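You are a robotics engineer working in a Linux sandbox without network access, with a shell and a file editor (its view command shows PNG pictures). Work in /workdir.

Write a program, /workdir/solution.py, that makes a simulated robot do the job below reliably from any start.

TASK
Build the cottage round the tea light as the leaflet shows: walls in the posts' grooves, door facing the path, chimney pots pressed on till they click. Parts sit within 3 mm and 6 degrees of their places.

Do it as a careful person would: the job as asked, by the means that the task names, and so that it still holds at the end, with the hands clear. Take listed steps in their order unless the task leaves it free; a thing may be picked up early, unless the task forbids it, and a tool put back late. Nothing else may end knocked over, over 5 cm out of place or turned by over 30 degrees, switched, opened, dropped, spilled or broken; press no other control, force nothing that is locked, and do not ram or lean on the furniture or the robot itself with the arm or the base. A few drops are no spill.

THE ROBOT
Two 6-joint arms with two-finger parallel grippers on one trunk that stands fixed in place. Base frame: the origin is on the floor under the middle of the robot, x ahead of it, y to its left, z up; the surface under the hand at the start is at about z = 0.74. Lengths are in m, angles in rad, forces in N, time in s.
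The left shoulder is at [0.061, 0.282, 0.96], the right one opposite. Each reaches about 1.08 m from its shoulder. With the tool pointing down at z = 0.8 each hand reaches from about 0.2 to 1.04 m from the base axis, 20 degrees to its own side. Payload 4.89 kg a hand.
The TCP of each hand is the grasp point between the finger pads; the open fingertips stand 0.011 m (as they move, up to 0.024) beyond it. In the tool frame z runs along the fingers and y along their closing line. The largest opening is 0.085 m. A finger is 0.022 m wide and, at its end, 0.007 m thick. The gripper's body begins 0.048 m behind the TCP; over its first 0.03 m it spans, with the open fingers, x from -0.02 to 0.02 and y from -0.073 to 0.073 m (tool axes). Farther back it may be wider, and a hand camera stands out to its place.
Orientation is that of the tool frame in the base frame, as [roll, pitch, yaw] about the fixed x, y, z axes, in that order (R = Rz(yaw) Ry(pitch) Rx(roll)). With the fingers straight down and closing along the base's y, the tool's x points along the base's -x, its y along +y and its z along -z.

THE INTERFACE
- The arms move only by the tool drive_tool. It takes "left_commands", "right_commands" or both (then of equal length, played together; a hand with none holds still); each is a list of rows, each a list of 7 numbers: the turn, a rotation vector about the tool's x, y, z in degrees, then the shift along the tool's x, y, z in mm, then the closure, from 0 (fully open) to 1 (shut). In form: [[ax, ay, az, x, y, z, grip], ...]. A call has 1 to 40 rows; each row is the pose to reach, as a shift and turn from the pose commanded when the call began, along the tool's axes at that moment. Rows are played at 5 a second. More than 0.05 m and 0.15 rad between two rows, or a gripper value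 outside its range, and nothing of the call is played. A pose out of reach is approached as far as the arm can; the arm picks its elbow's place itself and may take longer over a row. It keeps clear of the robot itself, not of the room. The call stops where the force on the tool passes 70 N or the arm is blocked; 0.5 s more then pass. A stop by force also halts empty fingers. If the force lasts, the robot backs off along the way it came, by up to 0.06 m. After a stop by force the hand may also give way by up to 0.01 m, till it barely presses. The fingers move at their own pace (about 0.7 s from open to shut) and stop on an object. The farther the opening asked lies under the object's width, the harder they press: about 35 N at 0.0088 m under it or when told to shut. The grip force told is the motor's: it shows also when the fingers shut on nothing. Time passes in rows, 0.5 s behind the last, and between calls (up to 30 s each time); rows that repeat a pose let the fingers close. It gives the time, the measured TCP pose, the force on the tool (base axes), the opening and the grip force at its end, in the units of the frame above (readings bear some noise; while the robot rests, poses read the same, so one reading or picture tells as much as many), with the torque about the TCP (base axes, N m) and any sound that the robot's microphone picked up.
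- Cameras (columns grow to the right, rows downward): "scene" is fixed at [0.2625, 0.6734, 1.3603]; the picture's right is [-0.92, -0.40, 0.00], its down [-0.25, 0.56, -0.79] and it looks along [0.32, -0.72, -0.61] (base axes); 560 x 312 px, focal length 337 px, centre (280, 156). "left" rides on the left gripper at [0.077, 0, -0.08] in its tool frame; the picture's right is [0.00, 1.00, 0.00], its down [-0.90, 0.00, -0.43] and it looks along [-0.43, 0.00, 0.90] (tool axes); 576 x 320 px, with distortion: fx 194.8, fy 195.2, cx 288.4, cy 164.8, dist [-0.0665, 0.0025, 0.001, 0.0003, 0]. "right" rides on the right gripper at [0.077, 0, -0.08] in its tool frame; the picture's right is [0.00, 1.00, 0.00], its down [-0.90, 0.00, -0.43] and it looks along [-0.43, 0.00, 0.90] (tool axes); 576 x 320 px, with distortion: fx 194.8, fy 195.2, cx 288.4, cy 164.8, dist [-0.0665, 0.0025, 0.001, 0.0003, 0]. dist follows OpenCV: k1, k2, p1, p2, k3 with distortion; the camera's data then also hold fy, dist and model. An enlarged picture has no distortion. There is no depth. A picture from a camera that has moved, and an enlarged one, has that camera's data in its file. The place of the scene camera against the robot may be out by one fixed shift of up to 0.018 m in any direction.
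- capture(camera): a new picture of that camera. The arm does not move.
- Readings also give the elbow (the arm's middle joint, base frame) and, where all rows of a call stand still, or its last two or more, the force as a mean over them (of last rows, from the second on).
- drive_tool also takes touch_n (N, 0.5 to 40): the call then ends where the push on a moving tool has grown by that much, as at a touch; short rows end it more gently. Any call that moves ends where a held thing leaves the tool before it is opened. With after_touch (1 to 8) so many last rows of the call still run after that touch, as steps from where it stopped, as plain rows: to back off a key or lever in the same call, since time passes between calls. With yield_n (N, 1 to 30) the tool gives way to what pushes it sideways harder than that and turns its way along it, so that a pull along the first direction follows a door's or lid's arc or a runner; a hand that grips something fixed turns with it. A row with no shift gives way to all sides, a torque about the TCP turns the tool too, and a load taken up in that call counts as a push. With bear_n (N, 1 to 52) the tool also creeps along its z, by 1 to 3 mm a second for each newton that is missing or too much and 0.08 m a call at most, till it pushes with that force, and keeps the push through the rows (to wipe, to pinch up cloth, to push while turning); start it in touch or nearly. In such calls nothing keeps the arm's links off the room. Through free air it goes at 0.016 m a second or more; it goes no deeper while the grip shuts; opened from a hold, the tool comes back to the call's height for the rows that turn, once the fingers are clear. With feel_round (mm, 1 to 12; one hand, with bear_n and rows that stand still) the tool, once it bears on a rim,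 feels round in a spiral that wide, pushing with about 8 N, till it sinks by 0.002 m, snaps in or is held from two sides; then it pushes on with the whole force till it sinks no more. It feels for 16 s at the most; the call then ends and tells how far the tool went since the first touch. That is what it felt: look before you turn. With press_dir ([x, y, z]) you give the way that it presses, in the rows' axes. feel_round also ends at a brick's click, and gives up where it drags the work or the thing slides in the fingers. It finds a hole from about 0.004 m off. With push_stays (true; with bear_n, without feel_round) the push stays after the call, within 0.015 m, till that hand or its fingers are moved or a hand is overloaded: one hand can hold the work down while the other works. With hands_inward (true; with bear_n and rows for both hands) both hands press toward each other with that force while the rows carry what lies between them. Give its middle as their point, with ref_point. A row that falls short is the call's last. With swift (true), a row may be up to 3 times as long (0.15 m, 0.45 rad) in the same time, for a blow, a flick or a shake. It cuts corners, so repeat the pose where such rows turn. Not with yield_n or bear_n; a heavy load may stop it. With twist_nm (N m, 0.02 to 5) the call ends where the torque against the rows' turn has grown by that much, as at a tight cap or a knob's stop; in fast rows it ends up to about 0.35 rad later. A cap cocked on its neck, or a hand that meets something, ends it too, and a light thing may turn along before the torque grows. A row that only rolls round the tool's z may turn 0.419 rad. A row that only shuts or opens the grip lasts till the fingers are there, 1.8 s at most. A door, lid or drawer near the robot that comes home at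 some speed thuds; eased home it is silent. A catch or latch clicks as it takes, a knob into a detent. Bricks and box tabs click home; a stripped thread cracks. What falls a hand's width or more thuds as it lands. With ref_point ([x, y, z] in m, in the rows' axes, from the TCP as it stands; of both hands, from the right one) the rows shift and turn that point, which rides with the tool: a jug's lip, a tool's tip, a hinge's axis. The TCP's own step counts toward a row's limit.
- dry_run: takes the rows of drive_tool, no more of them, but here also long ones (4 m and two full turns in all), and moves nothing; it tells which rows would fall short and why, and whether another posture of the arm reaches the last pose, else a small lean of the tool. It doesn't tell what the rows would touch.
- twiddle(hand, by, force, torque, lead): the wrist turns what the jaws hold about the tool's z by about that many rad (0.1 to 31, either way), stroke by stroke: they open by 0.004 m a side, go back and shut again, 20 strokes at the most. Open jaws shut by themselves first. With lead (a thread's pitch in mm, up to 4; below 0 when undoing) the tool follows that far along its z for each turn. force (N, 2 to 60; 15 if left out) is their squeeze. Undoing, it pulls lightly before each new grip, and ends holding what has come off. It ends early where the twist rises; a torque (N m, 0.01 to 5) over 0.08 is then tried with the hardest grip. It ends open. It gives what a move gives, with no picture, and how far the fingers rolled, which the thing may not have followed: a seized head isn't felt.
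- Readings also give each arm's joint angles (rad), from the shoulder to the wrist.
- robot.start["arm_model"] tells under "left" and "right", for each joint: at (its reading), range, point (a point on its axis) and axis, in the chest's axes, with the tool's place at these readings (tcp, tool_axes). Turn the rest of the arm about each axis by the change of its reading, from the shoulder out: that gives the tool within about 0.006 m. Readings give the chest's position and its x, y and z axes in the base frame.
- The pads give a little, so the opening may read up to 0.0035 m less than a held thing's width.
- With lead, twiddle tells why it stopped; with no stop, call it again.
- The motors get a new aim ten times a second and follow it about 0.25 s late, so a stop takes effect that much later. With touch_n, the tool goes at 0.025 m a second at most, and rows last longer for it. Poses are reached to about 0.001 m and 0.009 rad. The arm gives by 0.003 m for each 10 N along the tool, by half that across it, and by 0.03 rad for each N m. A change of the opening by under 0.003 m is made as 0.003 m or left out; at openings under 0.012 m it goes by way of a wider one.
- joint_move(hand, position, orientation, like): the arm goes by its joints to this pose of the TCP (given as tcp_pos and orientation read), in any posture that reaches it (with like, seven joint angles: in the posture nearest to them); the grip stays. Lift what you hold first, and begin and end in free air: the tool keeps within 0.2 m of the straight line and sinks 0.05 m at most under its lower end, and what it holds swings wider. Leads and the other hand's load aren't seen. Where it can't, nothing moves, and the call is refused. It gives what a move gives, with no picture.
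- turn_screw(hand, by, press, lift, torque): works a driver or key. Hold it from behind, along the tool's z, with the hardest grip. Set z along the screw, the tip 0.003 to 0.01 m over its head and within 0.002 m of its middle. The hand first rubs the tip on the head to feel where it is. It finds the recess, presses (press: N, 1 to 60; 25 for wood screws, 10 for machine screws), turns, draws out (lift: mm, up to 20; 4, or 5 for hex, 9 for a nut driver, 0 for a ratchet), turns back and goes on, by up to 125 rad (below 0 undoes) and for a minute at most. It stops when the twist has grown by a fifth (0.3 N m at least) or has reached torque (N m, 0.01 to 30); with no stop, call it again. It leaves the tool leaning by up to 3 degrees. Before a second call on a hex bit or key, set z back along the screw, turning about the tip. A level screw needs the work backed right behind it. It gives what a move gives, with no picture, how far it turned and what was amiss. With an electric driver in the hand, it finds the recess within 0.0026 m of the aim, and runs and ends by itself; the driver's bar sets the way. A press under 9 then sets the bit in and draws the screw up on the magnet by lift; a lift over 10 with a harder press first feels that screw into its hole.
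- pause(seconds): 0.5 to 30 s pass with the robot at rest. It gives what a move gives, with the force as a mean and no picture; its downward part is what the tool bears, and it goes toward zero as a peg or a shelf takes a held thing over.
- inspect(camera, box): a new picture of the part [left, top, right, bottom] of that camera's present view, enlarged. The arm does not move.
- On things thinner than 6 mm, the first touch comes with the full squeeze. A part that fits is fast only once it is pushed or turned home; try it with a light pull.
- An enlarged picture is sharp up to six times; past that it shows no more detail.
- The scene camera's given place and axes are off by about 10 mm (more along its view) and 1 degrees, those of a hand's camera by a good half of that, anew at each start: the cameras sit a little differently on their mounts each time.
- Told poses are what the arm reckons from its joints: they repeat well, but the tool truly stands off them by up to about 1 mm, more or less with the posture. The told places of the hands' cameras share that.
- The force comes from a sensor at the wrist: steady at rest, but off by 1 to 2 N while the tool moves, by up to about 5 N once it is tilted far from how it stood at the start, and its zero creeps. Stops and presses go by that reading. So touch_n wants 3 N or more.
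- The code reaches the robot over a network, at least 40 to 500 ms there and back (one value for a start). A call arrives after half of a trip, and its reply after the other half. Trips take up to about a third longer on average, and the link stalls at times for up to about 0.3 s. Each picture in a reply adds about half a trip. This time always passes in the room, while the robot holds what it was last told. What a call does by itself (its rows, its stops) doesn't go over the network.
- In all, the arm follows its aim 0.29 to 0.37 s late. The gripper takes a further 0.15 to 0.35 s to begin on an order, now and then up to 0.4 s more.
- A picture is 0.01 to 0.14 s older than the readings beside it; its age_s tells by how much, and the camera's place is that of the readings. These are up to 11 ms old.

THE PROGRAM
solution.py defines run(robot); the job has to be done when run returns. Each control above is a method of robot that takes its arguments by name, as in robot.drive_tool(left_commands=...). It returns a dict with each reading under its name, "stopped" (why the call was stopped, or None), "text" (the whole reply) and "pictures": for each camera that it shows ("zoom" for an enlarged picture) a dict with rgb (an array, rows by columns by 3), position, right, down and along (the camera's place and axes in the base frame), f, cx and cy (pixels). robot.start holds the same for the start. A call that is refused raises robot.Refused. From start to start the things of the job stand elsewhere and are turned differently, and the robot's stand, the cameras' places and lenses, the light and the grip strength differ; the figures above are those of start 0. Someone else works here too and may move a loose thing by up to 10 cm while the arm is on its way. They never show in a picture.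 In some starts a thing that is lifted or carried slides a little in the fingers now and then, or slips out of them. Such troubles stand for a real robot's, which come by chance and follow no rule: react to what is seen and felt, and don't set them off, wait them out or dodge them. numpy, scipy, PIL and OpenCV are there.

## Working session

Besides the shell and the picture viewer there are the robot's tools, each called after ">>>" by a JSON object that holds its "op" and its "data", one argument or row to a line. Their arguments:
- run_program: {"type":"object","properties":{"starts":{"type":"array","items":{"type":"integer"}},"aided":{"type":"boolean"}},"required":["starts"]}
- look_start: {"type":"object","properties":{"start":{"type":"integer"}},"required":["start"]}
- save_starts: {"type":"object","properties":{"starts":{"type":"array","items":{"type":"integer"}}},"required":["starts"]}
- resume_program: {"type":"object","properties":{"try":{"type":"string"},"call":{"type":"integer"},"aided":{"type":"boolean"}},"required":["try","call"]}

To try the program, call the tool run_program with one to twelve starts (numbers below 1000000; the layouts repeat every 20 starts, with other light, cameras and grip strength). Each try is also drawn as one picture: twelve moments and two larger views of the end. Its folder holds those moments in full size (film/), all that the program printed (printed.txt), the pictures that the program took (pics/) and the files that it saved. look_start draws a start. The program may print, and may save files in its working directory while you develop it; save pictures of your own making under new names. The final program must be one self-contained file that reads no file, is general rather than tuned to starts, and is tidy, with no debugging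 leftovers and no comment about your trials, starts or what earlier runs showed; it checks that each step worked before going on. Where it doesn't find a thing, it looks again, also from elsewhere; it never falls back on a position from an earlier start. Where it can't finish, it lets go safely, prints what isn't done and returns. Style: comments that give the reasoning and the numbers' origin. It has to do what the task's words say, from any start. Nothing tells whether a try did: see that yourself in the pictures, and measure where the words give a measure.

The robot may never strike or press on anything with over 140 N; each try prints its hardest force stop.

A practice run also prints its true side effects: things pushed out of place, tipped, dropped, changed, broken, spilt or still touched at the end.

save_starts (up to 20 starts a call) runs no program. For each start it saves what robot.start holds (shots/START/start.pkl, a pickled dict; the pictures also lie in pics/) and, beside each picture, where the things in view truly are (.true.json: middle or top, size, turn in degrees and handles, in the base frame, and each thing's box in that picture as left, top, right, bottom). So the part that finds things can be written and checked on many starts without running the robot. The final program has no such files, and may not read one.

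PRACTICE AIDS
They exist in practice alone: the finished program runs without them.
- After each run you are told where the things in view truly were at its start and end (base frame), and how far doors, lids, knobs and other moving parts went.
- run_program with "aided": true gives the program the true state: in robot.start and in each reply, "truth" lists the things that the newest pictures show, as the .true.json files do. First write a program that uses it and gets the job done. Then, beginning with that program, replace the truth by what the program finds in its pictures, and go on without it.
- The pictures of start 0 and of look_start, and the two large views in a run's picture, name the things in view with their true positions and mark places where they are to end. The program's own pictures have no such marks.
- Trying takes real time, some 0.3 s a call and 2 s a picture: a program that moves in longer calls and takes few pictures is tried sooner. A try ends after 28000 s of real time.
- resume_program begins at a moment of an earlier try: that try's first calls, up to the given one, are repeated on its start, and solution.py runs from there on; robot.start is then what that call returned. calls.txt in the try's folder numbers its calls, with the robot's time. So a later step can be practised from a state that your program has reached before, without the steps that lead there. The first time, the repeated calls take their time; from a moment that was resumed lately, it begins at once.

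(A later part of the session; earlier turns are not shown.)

```bash
cd /workdir; cat src/d_*.py src/e_*.py
```

```text
# ---------------------------------------------------------------- an arm

DOWN = pose(np.diag([-1.0, 1.0, -1.0]))  # fingers down, the camera on the robot's side
WIDEST = 0.085
LINK_RADIUS = 0.072  # takes in the wrist's housings and the forearm
ROW, TURN_ROW = 0.04, 7.5  # m and degrees a row in free air; the robot allows 0.05 and 8.6


def lifted(t, height):
    return shift(z=height) @ t


def blend(a, b, extra_turn, step, turn_step):
    """Poses from a (left out) to b: lean and yaw change evenly, the yaw by extra_turn more."""
    leans = [vector_of(rot_onto(-UP, t[:3, 2])) for t in (a, b)]
    yaws = [heading(pose(rot_of(-lean)) @ t @ DOWN) for lean, t in zip(leans, (a, b))]
    swing = wrapped(yaws[1] - yaws[0]) + extra_turn
    turning = abs(swing) + np.degrees(np.linalg.norm(leans[1] - leans[0]))
    count = max(1, int(np.ceil(max(np.linalg.norm(b[:3, 3] - a[:3, 3]) / step, turning / turn_step))))
    return [pose(rot_of(leans[0] + k * (leans[1] - leans[0])), a[:3, 3] + k * (b[:3, 3] - a[:3, 3]))
            @ turn("z", yaws[0] + k * swing) @ DOWN for k in np.arange(1, count + 1) / count]


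class Arm:
    """One arm with its hand and camera. All poses that it takes and gives are in the work frame.

    Each arm errs in its own way, so each has its own idea of where that frame lies.
    """

    def __init__(self, robot, side):
        self.robot, self.side = robot, side
        self.sign = 1 if side == "left" else -1
        self.frame = np.eye(4)  # takes the robot's base frame to the work frame
        self.clicks = 0  # how many it has heard
        self.read(robot.start)
        self.commanded = self.reckoned
        self.closure = 0.0
        self.lens = robot.start["pictures"][side]
        self.told_mount = self.mount = inverse(self.reckoned) @ camera_pose(self.lens)
        self.grey = np.ones(3)
        self.held = None  # (part, its pose in the tool frame)
        self.twin = None  # the other arm

        model = robot.start["arm_model"][side]
        point, axis = np.array(model["point"]), np.array(model["axis"])
        chest = pose(np.transpose(robot.start["chest axes"]), robot.start["chest position"])
        self.shoulder = chest @ pose(at=point[0])
        self.upper = np.linalg.norm(np.cross(point[3] - point[1], axis[1]))
        self.fore = np.linalg.norm(np.cross(point[4] - point[3], axis[1]))
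        self.inward = (point[5] - point[0]) @ axis[1]
        self.knuckle = abs((point[6] - point[5]) @ axis[5])
        self.length = abs((model["tcp"] - point[5]) @ axis[6])

    def read(self, reply):
        self.reply = reply
        rot = Rotation.from_euler("xyz", reply[self.side + "_orientation"]).as_matrix()
        self.reckoned = pose(rot, reply[self.side + "_tcp_pos"])
        self.gap = reply[self.side + "_finger_gap"]
        self.clicks += "snap" in str(reply.get("heard"))

    @property
    def tool(self):
        return self.frame @ self.reckoned

    @property
    def aim(self):
        return self.frame @ self.commanded

    @property
    def load(self):
        return self.held and (self.held[0].kind.shape, self.held[1])

    @property
    def force(self):
        return self.frame[:3, :3] @ self.reply[self.side + "_wrist_force"]

    def posture(self, t):
        """(elbow's bend, wrist's roll, points along the arm) for the tool at t; None out of reach.

        The limits keep some way off the stretched elbow, the roll's stops at 175 degrees and the
        wrist's dead point, where the tool lies along the elbow's axis.
        """
        shoulder = self.frame @ self.shoulder
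        x, y, z, tcp = (inverse(shoulder) @ t)[:3].T
        wrist = tcp - self.length * z
        radius = max(np.hypot(wrist[0], wrist[1]), 0.2)
        azimuth = np.arctan2(wrist[1], wrist[0]) - np.arcsin(self.inward / radius)
        out = np.array([np.cos(azimuth), np.sin(azimuth), 0.0])
        across = np.array([-out[1], out[0], 0.0])
        onward = unit((z @ out) * UP - z[2] * out)
        knuckle = wrist - self.knuckle * onward
        far, high = knuckle @ out, knuckle[2]
        cosine = (far ** 2 + high ** 2 - self.upper ** 2 - self.fore ** 2) / (2 * self.upper * self.fore)
        bend = np.arccos(np.clip(cosine, -1, 1))
        roll = np.degrees(np.arctan2(y @ onward, -x @ onward))
        if not 0.22 < bend < 2.7 or abs(roll) > 168 or abs(z @ across) > 0.9 or radius < 0.25:
            return None
        rise = np.arctan2(high, far) + np.arctan2(self.fore * np.sin(bend), self.upper + self.fore * cosine)
        elbow = self.upper * (np.cos(rise) * out + np.sin(rise) * UP)
        outer = knuckle - self.inward * across
        points = [wrist, (wrist + knuckle) / 2, knuckle, (knuckle + outer) / 2]
        return bend, roll, carry(shoulder, np.vstack([points, np.linspace(outer, elbow, 7)]))

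    def within_reach(self, t, pivot):
        """t, leant towards the shoulder about pivot as far as it takes to reach it with ease."""
        axis = unit(np.cross(pivot - (self.frame @ self.shoulder)[:3, 3], UP))
        for lean in range(0, 46, 5):
            leant = nudged(t, np.r_[0, 0, 0, axis * np.radians(lean)], pivot)
            posture = self.posture(leant)
            if posture and posture[0] > 0.45:
                return leant
        return None

    def drive(self, path, whole=False, **options):
        """Plays the poses as rows; returns why the robot stopped, or None.

        The motors' aim moves in steps of 1 mm along the tool's axes. With whole, the rows are
        rounded to them, so that a straight push does not start with a stray step sideways.
        """
        while len(path):
            back, rows = inverse(self.aim), []
            for t in path[:40]:
                step = back @ t
                swing, travel = np.degrees(vector_of(step)), step[:3, 3] / MM
                if rows and np.linalg.norm(swing) > 150:
                    break
                rows.append(np.r_[swing, travel.round() if whole else travel, self.closure])
            try:
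                reply = self.robot.drive_tool(**{self.side + "_commands": np.array(rows).tolist()}, **options)
            except self.robot.Refused as refusal:
                raise Trouble(f"a move was refused: {refusal}") from refusal
            self.read(reply)
            stopped = reply["stopped"] or ("out of reach" if "out of reach" in reply["text"] else None)
            last = pose(rot_of(np.radians(rows[-1][:3])), rows[-1][3:6] * MM)
            self.commanded = self.reckoned if stopped else self.commanded @ last
            # Fingers that get as far as they were told have nothing between them.
            empty = self.gap < WIDEST * (1 - self.closure) + 1.5 * MM
            if self.held and (empty or "left the tool" in str(stopped)):
                (part, grip), self.held = self.held, None
                part.last = (self.tool @ grip)[:3, 3]
                raise Gone(f"the {part.kind.name} slipped out of the fingers")
            if stopped:
                return stopped
            path = path[len(rows):]
        return None

    def correct(self, target):
        """A short move after which the tool reads target, given how far it is off its aim now."""
        goal = self.aim @ inverse(self.tool) @ target
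        self.drive(blend(self.aim, goal, 0, ROW / 4, TURN_ROW / 2) + [goal])

    def stand_in(self, t, gap, held=None, twin=None):
        """A copy of the arm to plan with, whose hand is at t."""
        double = copy.copy(self)
        double.commanded = double.reckoned = inverse(self.frame) @ t
        double.gap, double.held, double.twin = gap, held, twin
        return double

    def slide(self, travel, step, **options):
        """Moves straight by the vector travel, in rows of that length."""
        count = max(1, round(np.linalg.norm(travel) / step))
        return self.drive([pose(at=travel * k / count) @ self.aim for k in range(1, count + 1)],
                          whole=True, **options)

    def set_gap(self, gap):
        self.closure = float(np.clip(1 - gap / WIDEST, 0, 1))
        self.drive([self.aim])

    def settle(self, target, point):
        """Brings the point, given in the tool frame, as near as can be to where target has it.

        The aim moves in steps of 1 mm and 0.5 degrees, but the readings are ten times finer. A
        step of tilt swings a far point by part of a millimetre, and so serves as a vernier.
        """
        for _ in range(5):
            miss = inverse(self.tool) @ target
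            wanted, level = np.degrees(vector_of(miss)), self.tool[:2, :3]
            best = []
            for about_x, about_y, along_z in itertools.product((0, -1, 1), repeat=3):
                swing = (np.round(wanted * 2) + (about_x, about_y, 0)) / 2
                rot = rot_of(np.radians(swing))
                needed = (carry(miss, point) - rot @ point) / MM
                options = np.round(needed) + [(i, 0, along_z) for i in (0, -1, 1)]
                for travel in options:
                    cost = (np.sum((level @ (travel - needed)) ** 2) + 0.02 * np.sum((travel - needed) ** 2)
                            + 0.15 * np.sum((swing - wanted) ** 2))
                    moves = swing.any() or travel.any()
                    best.append((cost + 0.03 * moves, moves, pose(rot, travel * MM)))
            _, moves, step = min(best, key=lambda option: option[0])
            if not moves:
                break
            stopped = self.drive(blend(self.aim, self.aim @ step, 0, 0.01, 3) + [self.aim @ step])
            if stopped:
                return stopped
        return None

    def look(self, points, margin=8 * MM):
        """An enlarged picture that takes in the points, with a margin round them."""
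        lens = self.lens
        seen = carry(inverse(self.tool @ self.mount), np.atleast_2d(points))
        flat = seen[:, :2] / np.maximum(seen[:, 2:], 0.02)
        rim = margin / np.median(seen[:, 2])
        corners = np.clip([flat.min(0) - rim, flat.max(0) + rim], -1.8, 1.8)
        corners *= 1 + lens.get("dist", [0])[0] * (corners ** 2).sum(1, keepdims=True) * 0.8
        corners = corners * lens["f"] + (lens["cx"], lens["cy"])
        full = np.array(lens["rgb"].shape[1::-1])
        size = full * np.clip(((corners[1] - corners[0]) / full).max(), 1 / 6, 1)
        low = np.clip(corners.mean(0) - size / 2, 0, full - size)
        reply = self.robot.inspect(camera=self.side, box=[int(round(v)) for v in (*low, *(low + size))])
        return View(reply["pictures"]["zoom"], self, self.gap, [(hand_shape(self.twin.gap), self.twin.tool)])


# ---------------------------------------------------------------- kinds of parts

PALE = (10, 100, 0.07)


class Paint:
    """A colour (least and greatest hue, least strength) and the solids of a part that have it."""

    def __init__(self, colour, solids):
        self.colour, self.solids = colour, solids
        shape = Shape(solids)
        self.middle, self.radius = shape.middle, shape.radius
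        self.spokes = shape.corners[ConvexHull(shape.corners).vertices] - shape.middle
        self.inner = np.vstack([s.middle + k * (s.corners - s.middle) for s in solids for k in (0.5, 0.8)])

    def mask(self, view, hidden):
        """The pixels of that colour. Full light bleaches pale paint; it then outshines the board."""
        hue, strength = view.colour
        mask = (self.colour[0] < hue) & (hue < self.colour[1]) & (strength > self.colour[2])
        if self.colour is PALE:
            red = view.smooth[..., 0]
            board = np.median(np.r_[red[~hidden & (strength < PALE[2])], 255])
            mask |= red > min(1.17 * board, max(board + 6, 250))
        return mask


class Kind:
    """What is known of a kind of part.

    paints: what tells it in a picture, the plainest first.
    spins: turns about its z that leave it the same; twins: turns that leave much the same outline.
    ups: its directions that can point up when it rests on level ground.
    holds: the ways to grip it. entry: how deep it slides into its place (mm).
    """

    def __init__(self, name, shape, paints, spins, twins, ups, holds, entry):
        self.name, self.shape, self.paints, self.spins, self.twins = name, shape, paints, spins, twins
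        self.ups, self.holds, self.entry = np.array(ups, float), holds, entry * MM
        self.paint, self.round = paints[0], len(spins) > 4


# Pitches of the hand about the closing line. At 14, 27 and 45 degrees a vertical push runs
# evenly over the motors' 1 mm steps.
PITCHES = [0, 180] + [s * a for a in (14, 26.5, 37, 45, 53, 63.5, 76, 90, 116.5, 135) for s in (1, -1)]


def grips(high, yaws, width, bites, fee=0.0):
    """Holds round a point on the part's axis, as (tool's pose in the part's frame, width, fee).

    bites tell how far the fingertips reach past that point; the deepest is the best.
    """
    return [(shift(z=high * MM) @ turn("z", yaw) @ turn("y", pitch) @ DOWN
             @ shift(z=bite * MM - finger_tip(width * MM)), width * MM, fee + 0.2 * (bites[0] - bite))
            for yaw, pitch, bite in itertools.product(yaws, PITCHES, bites)]


def edge_grips(high, across, width):
    """Holds for a wall that has fallen: from either face, with the pads on two opposite edges.

    On flat ground the pads' lowest corner can reach just past the middle of its thickness.
    """
    holds = []
    for face, yaw, pitch, depth in itertools.product((90, -90), (0, 180), PITCHES, (6, 0.6)):
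        if abs(pitch) < 70:
            hand = turn("y", pitch) @ DOWN
            corner = lowest_point(hand, width * MM)
            holds.append((shift(z=high * MM) @ turn("x", face) @ turn("z", yaw + across)
                          @ pose(at=-corner - UP * depth * MM) @ hand, width * MM, 3.5 - 0.3 * depth))
    return holds


def wall_kind(name, shape, length):
    holds = (grips(64, (0, 180), 4, (12, 8)) + edge_grips(67, 90, length)
             + edge_grips(WALL_HIGH / 2, 90, length) + edge_grips(WALL_HIGH / 2, 0, WALL_HIGH))
    return Kind(name, shape, [Paint(PALE, shape.solids)], [0, 180], [turn("y", a) for a in (90, 180, 270)],
                [(0, 1, 0), (0, -1, 0), UP], holds, POST_HIGH)


ALL_ROUND, SQUARE = range(0, 360, 15), range(0, 360, 90)
OVER = turn("x", 180)
# The tea light's white is the table's, so it is told by its flame, unless it has rolled onto that.
TEA_LIGHT = Kind("tea light", LIGHT, [Paint((57, 100, 0.4), LIGHT.solids[1:]), Paint(PALE, LIGHT.solids[:1])],
                 ALL_ROUND, [OVER], [UP, (1, 0, 0), (0.719, 0, -0.695)],
                 grips(14, [0], 37, (5.5, 3.5, 1.5, -0.5, -2.5)) + grips(7, [0], 37, (5, 2, -1), 2.5), 6)
CORNER_POST = Kind("post", POST, [Paint((30, 64, 0.3), POST.solids[:4])], [0],
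                   [flip @ turn("z", a) for flip in (np.eye(4), OVER) for a in SQUARE],
                   [(1, 0, 0), (0, 1, 0), (-1, 0, 0), (0, -1, 0), UP],
                   grips(63, SQUARE, 18, (14, 10, 6, 3, 0, -4.5)) + grips(40, SQUARE, 18, (7, 3, 0, -4.5))
                   + grips(20, SQUARE, 18, (7, 3, -4.5), 2.5), 11)
WALLS = PLAIN_WALL, WINDOW_WALL, DOOR_WALL = (
    wall_kind("plain wall", PLAIN, 82), wall_kind("window wall", WINDOW, 66), wall_kind("door wall", DOOR, 82))
COTTAGE_ROOF = Kind("roof", ROOF, [Paint((5, 33, 0.55), ROOF.solids[1:3])], [0, 180], [turn("z", 90)], [UP],
                    grips(51, (0, 180), 14, (7, 5, 3, 0)), 6)
CHIMNEY_POT = Kind("chimney pot", POT, [Paint((25, 56, 0.33), POT.solids)], ALL_ROUND, [OVER],
                   [UP, (1, 0, 0), -UP], grips(11, [0], 18, (8, 6, 4, 2, 0))
                   + grips(17, [0], 18, (4, 2, 0), 2.5) + grips(5, [0], 18, (4, 2), 2.5), 11)
FIR_TREE = Kind("fir tree", TREE, [Paint((125, 170, 0.4), TREE.solids[2:])], ALL_ROUND, [OVER],
                [UP, (0.956, 0, -0.292)], grips(15, [0], 28, (9, 6, 3, 0))
                + grips(10, [0], 28, (5, 2), 2.5) + grips(20, [0], 28, (5, 2), 2.5), 10)


class Part:
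    """One part of the kit. Its pose is None while it is lost or in a hand."""

    def __init__(self, kind, t=None):
        self.kind, self.pose = kind, t
        self.was = None  # the pose that it last stood in
        self.last = None  # the point where it was last known to be
        self.seat = None  # the pose that it was last on its way to
        self.tried, self.shoves = [], []  # the grasps and the directions of push used on it
        self.seated = False

    @property
    def middle(self):
        return carry(self.pose, self.kind.shape.middle)

    def lose(self):
        if self.pose is not None:
            self.was, self.last, self.pose = self.pose, self.middle, None


# ---------------------------------------------------------------- telling a part's pose from pictures

def tilt(t):
    return angle_between(t[:3, 2], UP)


def ground(point):
    """Height of the base, board or table under a point."""
    x, y = np.abs(point[:2]) / MM
    return MM * (0 if x < 92 and y < 72 else BOARD_Z if x < 155 and y < 380 else TABLE_Z)


def covered(view, paint, known):
    """The pixels of known things. The path and the table are as pale as pale paint."""
    hidden = view.outline([thing for thing in known if thing[0] is not PLATE], 1.5 * MM) | view.hands()
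    if paint.colour is PALE:
        hidden |= view.outline([(PATH, HERE)]) | ~view.outline([(BOARD, HERE)])
    return hidden


def patches(view, paint, known, point):
    """(patches of a paint that no known thing explains, the pixels that those things hide).

    The patches must be of a size that such a part can have near point.
    """
    hidden, size = covered(view, paint, known), paint.radius * view.scale(point)
    mask = paint.mask(view, hidden)
    if paint.colour is PALE:
        # The board's own bright stretches are wider than the part, and have no plank lines.
        even = ndimage.gaussian_gradient_magnitude(np.log(view.smooth[..., 0] + 10), 1) < 0.015
        for stretch in blobs(even, 2.8 * size ** 2):
            mask &= ~ndimage.binary_dilation(stretch, iterations=2)
    mask &= ~hidden
    if size > 15:
        mask = ndimage.binary_opening(mask, iterations=1 + (size > 60))
    # A part that lies across a known thing shows on both sides of it.
    joined = mask | hidden & (ndimage.distance_transform_edt(~mask) < 0.35 * size)
    found = [ndimage.binary_fill_holes(m & mask) for m in blobs(joined, 4)]
    found = [m for m in found if m.sum() >= max(4, 0.12 * size ** 2)
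             and np.ptp(np.argwhere(m), axis=0).max() < 3.2 * size + 2]
    return sorted(found, key=np.sum, reverse=True), hidden


def meeting_point(views, pixels):
    """The point nearest to the sight lines through the pixels."""
    across = [np.eye(3) - np.outer(*[v.ray(p)] * 2) for v, p in zip(views, pixels)]
    return np.linalg.solve(sum(across), sum(a @ v.camera[:3, 3] for a, v in zip(across, views)))


@functools.cache
def orientations(is_round):
    """Rotations some 12 degrees apart; a round part needs none about its own axis."""
    k = np.arange(300)
    z = 1 - k / 149.5
    axes = np.c_[np.sqrt(1 - z * z) * np.cos(2.39996 * k), np.sqrt(1 - z * z) * np.sin(2.39996 * k), z]
    return np.array([rot_onto(UP, axis) @ turn("z", a)[:3, :3] for axis in axes
                     for a in ([0] if is_round else range(0, 180, 12))])


def outline_poses(kind, paint, views, masks, hiddens):
    """The poses, well apart, whose outlines match the masks best; the first is an upright one.

    Outlines are compared by how far they reach in twelve directions. A part may reach past its
    mask where something hides it.
    """
    middle = meeting_point(views, [centroid(m) for m in masks])
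    rots = orientations(kind.round)
    spokes = np.einsum("nij,pj->npi", rots, paint.spokes)
    middles = np.tile(middle, (len(rots), 1))
    rose = np.array([[np.cos(a), np.sin(a)] for a in np.arange(12) * np.pi / 6])
    borders = []
    for mask, hidden in zip(masks, hiddens):
        pixels = np.argwhere(mask)[:, ::-1]
        u, v = pixels[(pixels @ rose.T).argmax(0)].T
        cut = ndimage.binary_dilation(hidden, iterations=3, border_value=1)[v, u]
        borders.append(((pixels @ rose.T).max(0), cut))
    for _ in range(3):
        normal, pull, cost = 1e-3 * np.eye(3), np.zeros_like(middles), np.zeros(len(rots))
        for view, (border, cut) in zip(views, borders):
            short = (border - (view.project(spokes + middles[:, None]) @ rose.T).max(1)) / view.scale(middle)
            short = np.where(cut & (short < 0), 0.2 * short, short)
            ways = rose @ view.camera[:3, :2].T
            normal, pull, cost = normal + ways.T @ ways, pull + short @ ways, cost + np.abs(short).mean(1)
        middles += pull @ np.linalg.inv(normal)
    order = np.argsort(cost)
    picked = [next(i for i in order if rots[i, 2, 2] > 0.9999)]
    for i in order:
        if len(picked) < 5 and all(np.trace(rots[i].T @ rots[j]) < 2.9 for j in picked):  # 18 degrees
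            picked.append(i)
    return [pose(rots[i], middles[i] - rots[i] @ paint.middle) for i in picked]


def merit(result):
    """Edges found count for a pose and edges missing count against it."""
    return result.count * (result.support - 0.55)


def levelled(kind, t):
    """A round part that leans or lies, turned about its axis so that its x rises most steeply."""
    if kind.round and 2 < tilt(t) < 178:
        return t @ turn("z", np.degrees(np.arctan2(t[2, 1], t[2, 0])))
    return t


def on_ground(kind, t):
    """The nearest pose in which the part rests on level ground."""
    t = levelled(kind, t)
    up = max(kind.ups @ t[:3, :3].T, key=lambda direction: direction[2])
    t = nudged(t, np.r_[0, 0, 0, vector_of(rot_onto(up, UP))], carry(t, kind.shape.middle))
    return lifted(t, ground(carry(t, kind.shape.middle)) - carry(t, kind.shape.corners)[:, 2].min())


def level_axes(t, shape):
    return pose(at=carry(t, shape.middle))


def sightings(views, paint, known, point):
    """(view, patch, hidden pixels) for each view that shows a patch of the paint at that point."""
    seen = []
    for view in views:
        found, hidden = patches(view, paint, known, point)
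        off = [np.linalg.norm(centroid(m) - view.project(point)) / view.scale(point) for m in found]
        if min(off, default=1) < paint.radius + 35 * MM:
            seen.append((view, found[np.argmin(off)], hidden))
    return seen


def painted(kind, views, t, known):
    """Whether the pictures have a part's colour where its paint would show at t.

    Edges alone can deceive: an empty holder has much the same ones as the part that fits it.
    """
    for paint in kind.paints:
        points, hits = carry(t, paint.inner), []
        bare = [(Shape([solid]), t) for solid in kind.shape.solids if solid not in paint.solids]
        for view in views:
            shown = view.inside(view.project(points), 1)
            for shape, at in known + bare + view.blockers():
                back = inverse(at)
                shown &= ~shape.hides(carry(back, points), carry(back, view.camera[:3, 3]), 0.0)
            u, v = np.rint(view.project(points[shown])).astype(int).T
            hits += list(paint.mask(view, covered(view, paint, known))[v, u])
        if len(hits) > 0.2 * len(points) * len(views):
            note("painted", kind.name, np.mean(hits))
            return np.mean(hits) > 0.3  # half of a pot can be the dark of its bore
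    return True


def read_pose(kind, views, point, known, guesses=()):
    """Fits of a part of that kind near point, the best first, from guesses and from its outlines."""
    guesses = list(guesses)
    for paint in kind.paints:
        seen = sightings(views, paint, known, point)
        if len(seen) > 1:
            guesses += outline_poses(kind, paint, *zip(*seen))
            break
    if not guesses:
        return []
    about_paint = pose(at=kind.paint.middle)
    slack = 1.0 + 0.03 * kind.paint.radius / MM

    def polished(t):
        return fit_pose(views, kind.shape, t, [0.7, 0.7, 0.7, 2, 2, 0 if kind.round else 2], known, give=0.4)

    def refined(t):
        return polished(fit_pose(views, kind.shape, t, [slack] * 3 + [8, 8, 0 if kind.round else 8], known,
                                 axes=t @ about_paint).pose)

    def grounded(t):
        """Resting on the ground leaves three unknowns of six, so the search can be a wider one."""
        t = on_ground(kind, t)
        return polished(fit_pose(views, kind.shape, t, [2 * slack, 2 * slack, 0.3, 0, 0, 8], known,
                                 axes=level_axes(t, kind.shape)).pose)

    fits = [way(t) for t in guesses for way in (refined, grounded)]
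    best = max(fits, key=merit).pose
    fits += [refined(best @ about_paint @ twin @ inverse(about_paint)) for twin in kind.twins]
    return sorted(fits + [refined(best), grounded(best)], key=merit, reverse=True)


def settled(kind, views, result, known):
    """The fit made to rest exactly on the ground, if that suits the pictures as well."""
    t = on_ground(kind, result.pose)
    other = fit_pose(views, kind.shape, t, [1, 1, 0.5, 0, 0, 2], known, level_axes(t, kind.shape), give=0.4)
    return other if other.support > result.support - 0.06 else result
```

```bash
cd /workdir; cat src/f_*.py src/g_*.py
```

```text
# ---------------------------------------------------------------- the room: what is where, and ways through it

LOW = [(PLATE, HERE), (HOLDERS, HERE)]
FIXED = LOW + [(LEAFLET, HERE), (NEIGHBOURS, HERE)]
HOUSE = np.array([HOUSE_X, 0, POST_HIGH]) * MM
HEADROOM = 0.085  # over the tallest loose part, wherever it may have got to
MARGIN = 7 * MM  # least room round a hand that travels; twice that where there is a choice


def movable(things):
    """Those of the things that a touch would shift."""
    return [thing for thing in things if thing[0] not in (PLATE, HOLDERS)]


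def view_pose(arm, point, yaw, lean, distance, pitch=None):
    """The tool pose from which the camera sees point from so far, looking along yaw.

    The sight line leans by lean from the vertical. The fingers fill the picture from 34 degrees
    off the tool's axis, so for a flatter sight line the tool is pitched too.
    """
    pitch = min(0, 30 - lean) if pitch is None else pitch
    t = turn("z", yaw) @ turn("y", pitch) @ DOWN
    eye = point + distance * (turn("z", yaw) @ turn("y", -lean))[:3, 2]
    return arm.within_reach(pose(t[:3, :3], eye - t[:3, :3] @ arm.mount[:3, 3]), point)


def vantage(arm):
    """Where an idle arm waits: clear of the other, with a slanting view of the cottage."""
    return view_pose(arm, HOUSE, -55 * arm.sign, 55, 0.43)


class Room:
    """The parts, the fixed things and both arms; moves the arms without touching any of them."""

    def __init__(self, robot):
        self.robot = robot
        self.left, self.right = self.arms = Arm(robot, "left"), Arm(robot, "right")
        self.left.twin, self.right.twin = self.right, self.left
        self.parts = []

    @property
    def clicks(self):
        return self.left.clicks + self.right.clicks

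    def things(self, *but):
        """Everything above the table that is known, as (shape, pose)."""
        return FIXED + [(part.kind.shape, part.pose) for part in self.parts
                        if part.pose is not None and part not in but]

    def nearest_arm(self, point):
        return min(self.arms, key=lambda arm: np.linalg.norm((arm.frame @ arm.shoulder)[:3, 3] - point))

    def leeway(self, arm, t, gap, things, enough, load=None, rival=None, table=True):
        """The least room, up to enough, round the arm with its hand at t; -1 if out of reach.

        load is the (shape, pose in the tool frame) that it carries, rival the other hand's pose.
        """
        def body(of, at):
            posture = of.posture(at)
            hand = carry(at, [(0, 0, -0.03), (0, 0, -0.1), (0, 0, -0.17), (0.05, 0, -0.1)])
            return posture and (posture[2], np.vstack([posture[2], hand]))

        mine, theirs = body(arm, t), body(arm.twin, arm.twin.tool if rival is None else rival)
        if not mine:
            return -1.0
        if theirs:
            enough = min(enough, np.linalg.norm(mine[1][:, None] - theirs[1], axis=2).min() - 2.2 * LINK_RADIUS)
        things = [(TABLE, HERE)] * table + things
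        for shape, at in things:
            links = carry(inverse(at), mine[0])
            if np.linalg.norm(links - shape.middle, axis=1).min() < shape.radius + LINK_RADIUS + enough:
                enough = min(enough, *(solid.distance(links).min() - LINK_RADIUS for solid in shape.solids))
        if load:
            enough = load[0].clearance(t @ load[1], things, enough)
        return hand_shape(gap).clearance(t, things, enough)

    def in_open(self, arm, t, margin, things, rival=None):
        """Whether the hand at t has that margin all round. An empty one also keeps high up."""
        if not arm.held and carry(t, hand_shape(arm.gap, True).corners)[:, 2].min() < HEADROOM:
            return False
        return self.leeway(arm, t, arm.gap, things, margin, arm.load, rival) >= margin

    def route(self, arm, goal, margin, things):
        """The rows of the shortest way to goal that keeps the margin; None if there is none.

        Both ends may lie in tight places, which are left and entered straight from above or from
        the shoulder's side. In between the way leads over stops in the open. A leg is checked
        only once it lies on the shortest way.
        """
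        stops, needs = [arm.aim, goal], {}
        if not arm.posture(goal):
            return None

        def clear(t, needed):
            return self.leeway(arm, t, arm.gap, things, needed, arm.load) >= needed

        for end, t in enumerate(stops[:2]):
            tight = min(self.leeway(arm, t, arm.gap, things, margin, arm.load) - 1 * MM, 5 * MM)
            if end and tight < -4 * MM:
                return None
            back = unit(((arm.frame @ arm.shoulder)[:3, 3] - t[:3, 3]) * (1, 1, 0))
            for height in (0.015, 0.03, 0.05, 0.075, 0.1, 0.135, 0.18, 0.24):
                up = lifted(t, height)
                rungs = [up, pose(at=back * height) @ up]
                if not arm.posture(up):
                    rungs.append(arm.within_reach(up, up[:3, 3]))
                for rung in rungs:
                    if rung is not None and self.in_open(arm, rung, margin, things):
                        needs[end, len(stops)] = needs[len(stops), end] = tight
                        stops.append(rung)
        stops.append(vantage(arm))
        opens = [i for i, t in enumerate(stops) if self.in_open(arm, t, margin, things)]
        needs.update({leg: margin for leg in itertools.permutations(opens, 2) if leg not in needs})

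        lengths = np.zeros((len(stops), len(stops)))
        for i, j in needs:
            step = inverse(stops[i]) @ stops[j]
            lengths[i, j] = (0.03 + np.linalg.norm(step[:3, 3])
                             + 0.08 * np.arccos(np.clip((np.trace(step) - 2) / 2, -1, 1)))

        @functools.cache
        def rows(i, j):
            a, b = stops[i], stops[j]
            for extra_turn in (0, 360 * np.sign(wrapped(heading(a @ DOWN) - heading(b @ DOWN)))):
                if all(clear(t, needs[i, j]) for t in blend(a, b, extra_turn, 0.012, 5)):
                    # The arm follows a third of a second late, so a corner's row is repeated.
                    return blend(a, b, extra_turn, ROW, TURN_ROW) + [b]
            return None

        while True:
            before = dijkstra(lengths, indices=0, return_predecessors=True)[1]
            if before[1] < 0:
                return None
            way = [1]
            while way[0]:
                way.insert(0, before[way[0]])
            blocked = next((leg for leg in zip(way, way[1:]) if rows(*leg) is None), None)
            if blocked is None:
                return [t for leg in zip(way, way[1:]) for t in rows(*leg)]
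            lengths[blocked] = 0

    def travel(self, arm, goal):
        """Takes the hand to goal, once the other one is out of the way."""
        self.rest(arm.twin)
        self.go(arm, goal)

    def go(self, arm, goal):
        things = self.things()
        path = goal is not None and (self.route(arm, goal, 2 * MARGIN, things)
                                     or self.route(arm, goal, MARGIN, things))
        if not path:
            raise Trouble(f"no clear way for the {arm.side} hand")
        stopped = arm.drive(path)
        if stopped:
            raise Trouble(f"the {arm.side} hand was stopped: {stopped}")

    def waiting(self, arm):
        return np.allclose(arm.aim, vantage(arm), atol=0.01)

    def rest(self, arm):
        if not self.waiting(arm):
            self.go(arm, vantage(arm))
            if arm.closure > 0 and not arm.held:
                arm.set_gap(WIDEST)  # else the fingers stand in the camera's way

    def observe(self, arm, points, lean, distance, earlier=(), but=(), margin=8 * MM):
        """A picture of the points from the handiest free side, well apart from earlier views."""
        points = np.atleast_2d(points)
        middle, things = points.mean(0), self.things(*but)
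        options = []
        for yaw, farther in itertools.product(range(-180, 180, 30), (0, 0.05, 0.12)):
            t = view_pose(arm, middle, yaw, lean, distance + farther)
            if t is None:
                continue
            eye = carry(t, arm.mount[:3, 3])
            alike = [angle_between(eye - middle, view.camera[:3, 3] - middle) for view in earlier]
            hidden = np.zeros(len(points), bool)
            for shape, at in things:
                hidden |= shape.hides(carry(inverse(at), points), carry(inverse(at), eye), -1 * MM)
            cost = (np.linalg.norm(vector_of(inverse(arm.aim) @ t)) + abs(arm.posture(t)[1]) / 150
                    + 12 * hidden.mean() + 20 * farther + sum(max(0, 50 - a) / 5 for a in alike))
            options.append((cost, t))
        for _, t in sorted(options, key=lambda option: option[0]):
            if self.in_open(arm, t, 3 * MARGIN, self.things(), vantage(arm.twin)):
                self.travel(arm, t)
                return arm.look(points, margin)
        raise Trouble(f"the {arm.side} camera finds no place to look from")


# ---------------------------------------------------------------- finding the base and the parts

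SURE = 0.6  # share of a part's edges that a true fit finds; false ones stay under a half


def find_base(room):
    """Looks for the base from above, then has each arm take its own measure of it."""
    table_z = 0.74  # given; the pictures then correct it
    arm, base = room.right, None

    def overhead(arm, x, y):
        high = lifted(arm.aim, max(0.0, table_z + 0.38 - arm.aim[2, 3]))
        goal = shift(x, y, table_z + 0.38) @ DOWN
        arm.drive(blend(arm.aim, high, 0, ROW, TURN_ROW) + blend(high, goal, 0, ROW, TURN_ROW) + [goal])

    overhead(room.left, 0.45, 0.45)
    for x, y in ((0.62, -0.12), (0.5, -0.05), (0.72, -0.1), (0.55, -0.35), (0.6, 0.12)):
        overhead(arm, x, y)
        base = spot_base(arm.look([(x, y, table_z)], margin=1.0), table_z)
        if base is not None:
            break
    else:
        raise Trouble("the cottage's base is nowhere to be seen")
    room.left.frame = room.right.frame = inverse(base)

    # Four views with the hand turned and pitched differently pin down the camera's mount.
    whole = BASE.corners
    for arm in (room.left, room.right):
        views = []
        for extra in (0, 20, -20):
            for yaw, lean, pitch in ((0, 42, -25), (70 * arm.sign, 15, 0), (0, 15, 20), (-80 * arm.sign, 15, 0)):
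                room.travel(arm, view_pose(arm, np.zeros(3), yaw + extra, lean, 0.26, pitch))
                views.append(arm.look(whole, 25 * MM))
            try:
                calibrate(views)
                break
            except Trouble as trouble:
                if extra < 0:
                    raise trouble
                views = []
        if arm is room.left:
            room.right.frame = room.left.frame
            find_walls(room, arm)
    find_posts(room, room.right)


def corners_of(shape, poses):
    return np.vstack([carry(t, shape.corners) for t in poses])


def find_posts(room, arm):
    """Reads from the grooves in their tops how the posts in the rack are turned."""
    places = [pose(at=np.array(p) * MM) for p in RACK]
    others = [(POST, t) for t in places]
    for pair in (places[:2], places[2:]):
        tops = [carry(t, (0, 0, POST_HIGH * MM)) for t in pair]
        view = room.observe(arm, tops, 8, 0.17, margin=30 * MM)
        for t in pair:
            near = room.things() + [other for other in others if other[1] is not t]
            fits = [fit_pose([view], POST, t @ turn("z", yaw), [1, 1, 0.5, 0, 0, 2], near)
                    for yaw in (0, 90, 180, 270)]
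            best = max(fits, key=merit)
            note("post", best.pose, [round(merit(f)) for f in fits], best.support)
            room.parts.append(Part(CORNER_POST, best.pose if best.support > SURE else None))


def find_walls(room, arm):
    """Tells the walls in the slots apart by their length and by the door's or window's outline."""
    places = [pose(at=np.array(p) * MM) @ turn("z", 90) for p in SLOTS]
    found = []
    for pair in (places[:2], places[2:]):
        points = corners_of(PLAIN, pair)
        room.travel(arm, view_pose(arm, points.mean(0), 0, 32, 0.26))
        view = arm.look(points)
        for t in pair:
            near = FIXED + [(PLAIN, other) for other in places if other is not t]
            fits = {kind: fit_pose([view], kind.shape, t, [3, 0.7, 0.5, 1, 0, 1], near) for kind in WALLS}
            kind = max(WALLS, key=lambda k: merit(fits[k]))
            note("wall", kind.name, fits[kind].pose, [round(merit(f)) for f in fits.values()], fits[kind].support)
            if fits[kind].support > SURE:
                found.append(Part(kind, fits[kind].pose))
    for kind in (PLAIN_WALL, WINDOW_WALL, WINDOW_WALL, DOOR_WALL):
        part = next((p for p in found if p.kind is kind and p not in room.parts), None)
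        room.parts.append(part or Part(kind))


def alike(kind, a, b):
    """Whether two poses of a part are turned much the same, as far as one can tell."""
    flips = [np.eye(4), OVER] if kind in (PLAIN_WALL, WINDOW_WALL) else [np.eye(4)]
    return any(np.linalg.norm(vector_of(inverse(a) @ b @ flip @ turn("z", spin))) < 0.3
               for flip in flips for spin in kind.spins)


def supported(kind, t, known):
    """Whether a part can rest so: it touches something, and is not sunk into the table."""
    table = [(TABLE, HERE)]
    return (kind.shape.clearance(t, table, 0.0) > -2.5 * MM
            and kind.shape.clearance(t, table + known, 3 * MM) < 3 * MM)


def sunk(kind, t, known):
    """Whether a part would lie inside the base or another part. Only an upright one fits into them."""
    return tilt(t) > 15 and kind.shape.clearance(t, movable(known) + [(PLATE, HERE)], 0.0) < -3 * MM


def study(room, arm, part, point, guesses=()):
    """Looks closely at a point from two sides or more; True if the part is there."""
    kind = part.kind
    reach = kind.shape.radius + 12 * MM
    points = point + 0.5 * kind.paint.radius * np.vstack([np.eye(3)[:2], -np.eye(3)[:2]])
    known, views, guesses = room.things(part), [], list(guesses)
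    for left, lean in reversed(list(enumerate((25, 45, 38, 38, 10)))):
        views.append(room.observe(arm, points, lean, 0.19 + 0.7 * reach, views, [part], reach))
        if len(views) == 1:
            continue
        fits = [f for f in read_pose(kind, views, point, known, guesses) if supported(kind, f.pose, known)]
        # Where its ends are hidden, a part fits turned the wrong way as well as the right one.
        fits = [f for f in fits if f.support > SURE and not sunk(kind, f.pose, known)] or fits
        if not fits or fits[0].support < 0.45 or not painted(kind, views, fits[0].pose, known):
            if len(views) > 2 or not any(sightings(views, paint, known, point) for paint in kind.paints):
                return False
            continue
        best = fits[0]
        rivals = [f for f in fits if not alike(kind, f.pose, best.pose)]
        lead = merit(best) - merit(rivals[0]) if rivals else np.inf
        note("study", kind.name, best.pose, best.support, round(merit(best)), lead)
        # The fewer views are left to take, the less is asked of the fit.
        if best.support > SURE + 0.04 * left and lead > min(4, 0.1 * merit(best)) * left:
            if part.last is not None:
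                # A wall that looks the same either way up stands on its foot or has toppled from it.
                best = min((f for f in fits if f not in rivals and merit(f) > 0.7 * merit(best)),
                           key=lambda f: (tilt(f.pose) > 135, np.linalg.norm(f.pose[:3, 3] - part.last) // 0.02))
            part.pose = settled(kind, views, best, known).pose
            return True
        guesses = [best.pose]
    return False


def clues(room, view, part, middle):
    """The points where the part may be, to judge by one picture, each with guesses of its pose."""
    kind, known = part.kind, room.things()
    # In a holder or in its seat the part's paint can't be told from what is round it.
    for t in (part.was, part.seat):
        if t is not None and view.inside(view.project(carry(t, kind.paint.middle)), 20):
            seen = fit_pose([view], kind.shape, t, [2, 2, 1, 2, 2, 0 if kind.round else 3], known)
            if seen.support > SURE - 0.1 and painted(kind, [view], seen.pose, known):
                yield carry(t, kind.paint.middle), [seen.pose]
    # Only a part that has been handled can have rolled onto its plainest paint.
    for paint in kind.paints[:1] if part.seat is None else kind.paints:
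        for patch in patches(view, paint, known, middle)[0][:4]:
            point = view.at_height(centroid(patch), BOARD_Z * MM + min(paint.middle[2], 0.025))
            whole = view.inside(np.argwhere(patch)[:, ::-1], 2).all() or paint.radius > 0.04
            if whole and abs(point[1]) < 0.5 and -0.42 < point[0] < 0.2:
                yield point, []


# Patches of the table that the camera takes in one by one: middle (mm) and the yaw to look along.
STATIONS = [((-150, -270), 0), ((40, -270), 0), ((-150, 230), 0), ((40, 230), 0),
            ((-40, 0), 60), ((-40, 0), -60), ((-40, -330), -60), ((-40, -330), 60),
            ((-40, 300), 60), ((-40, 300), -60), ((-330, -250), 0), ((-330, 250), 0)]
# The cottage hides what lies close to it, so it is also looked at from all sides.
ROUND_HOUSE = [((70, -50), 90), ((70, 50), -90), ((100, -20), 135), ((100, 20), -135), ((-30, 0), 0)]
BOTH_ARMS = 0.17  # this far to either side of the base, each camera can look closely


def search(room, wanted):
    """Looks over the table till all the wanted parts are found, first where they were last."""
    def placed(stations, lean, swing=0):
        return [(np.array([*xy, BOARD_Z]) * MM, yaw + swing, lean) for xy, yaw in stations]

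    stations = placed(STATIONS, 12) + placed(ROUND_HOUSE, 35)
    near = wanted[0].last
    if near is not None:
        near = np.r_[near[:2], ground(near)]
        stations = ([(near, yaw, lean) for yaw, lean in ((0, 12), (75, 12), (-60, 40), (60, 40))]
                    + sorted(stations, key=lambda s: np.linalg.norm(s[0] - near)))
    # Then all once more, at another slant: a gleam or a shadow may have hidden the part.
    for middle, yaw, lean in stations + placed(STATIONS, 35, 30):
        arm = room.nearest_arm(middle)
        if lean > 30 and abs(middle[1]) < BOTH_ARMS:
            arm = arm.twin  # what one camera bleaches, the other may show
        t = view_pose(arm, middle, yaw, lean, 0.38)
        if t is None or not room.in_open(arm, t, 3 * MARGIN, room.things(), vantage(arm.twin)):
            continue
        try:
            room.travel(arm, t)
        except Trouble as trouble:
            print(f"{trouble}; looking elsewhere")
            continue
        view = arm.look(middle, 0.165)
        for part in wanted:
            for point, guesses in clues(room, view, part, middle) if part.pose is None else ():
                try:
                    closer = arm if lean > 30 and abs(point[1]) < BOTH_ARMS else room.nearest_arm(point)
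                    if study(room, closer, part, point, guesses):
                        break
                except Trouble as trouble:
                    print(f"{trouble}; looking elsewhere")
        if all(part.pose is not None for part in wanted):
            return True
    return False
```

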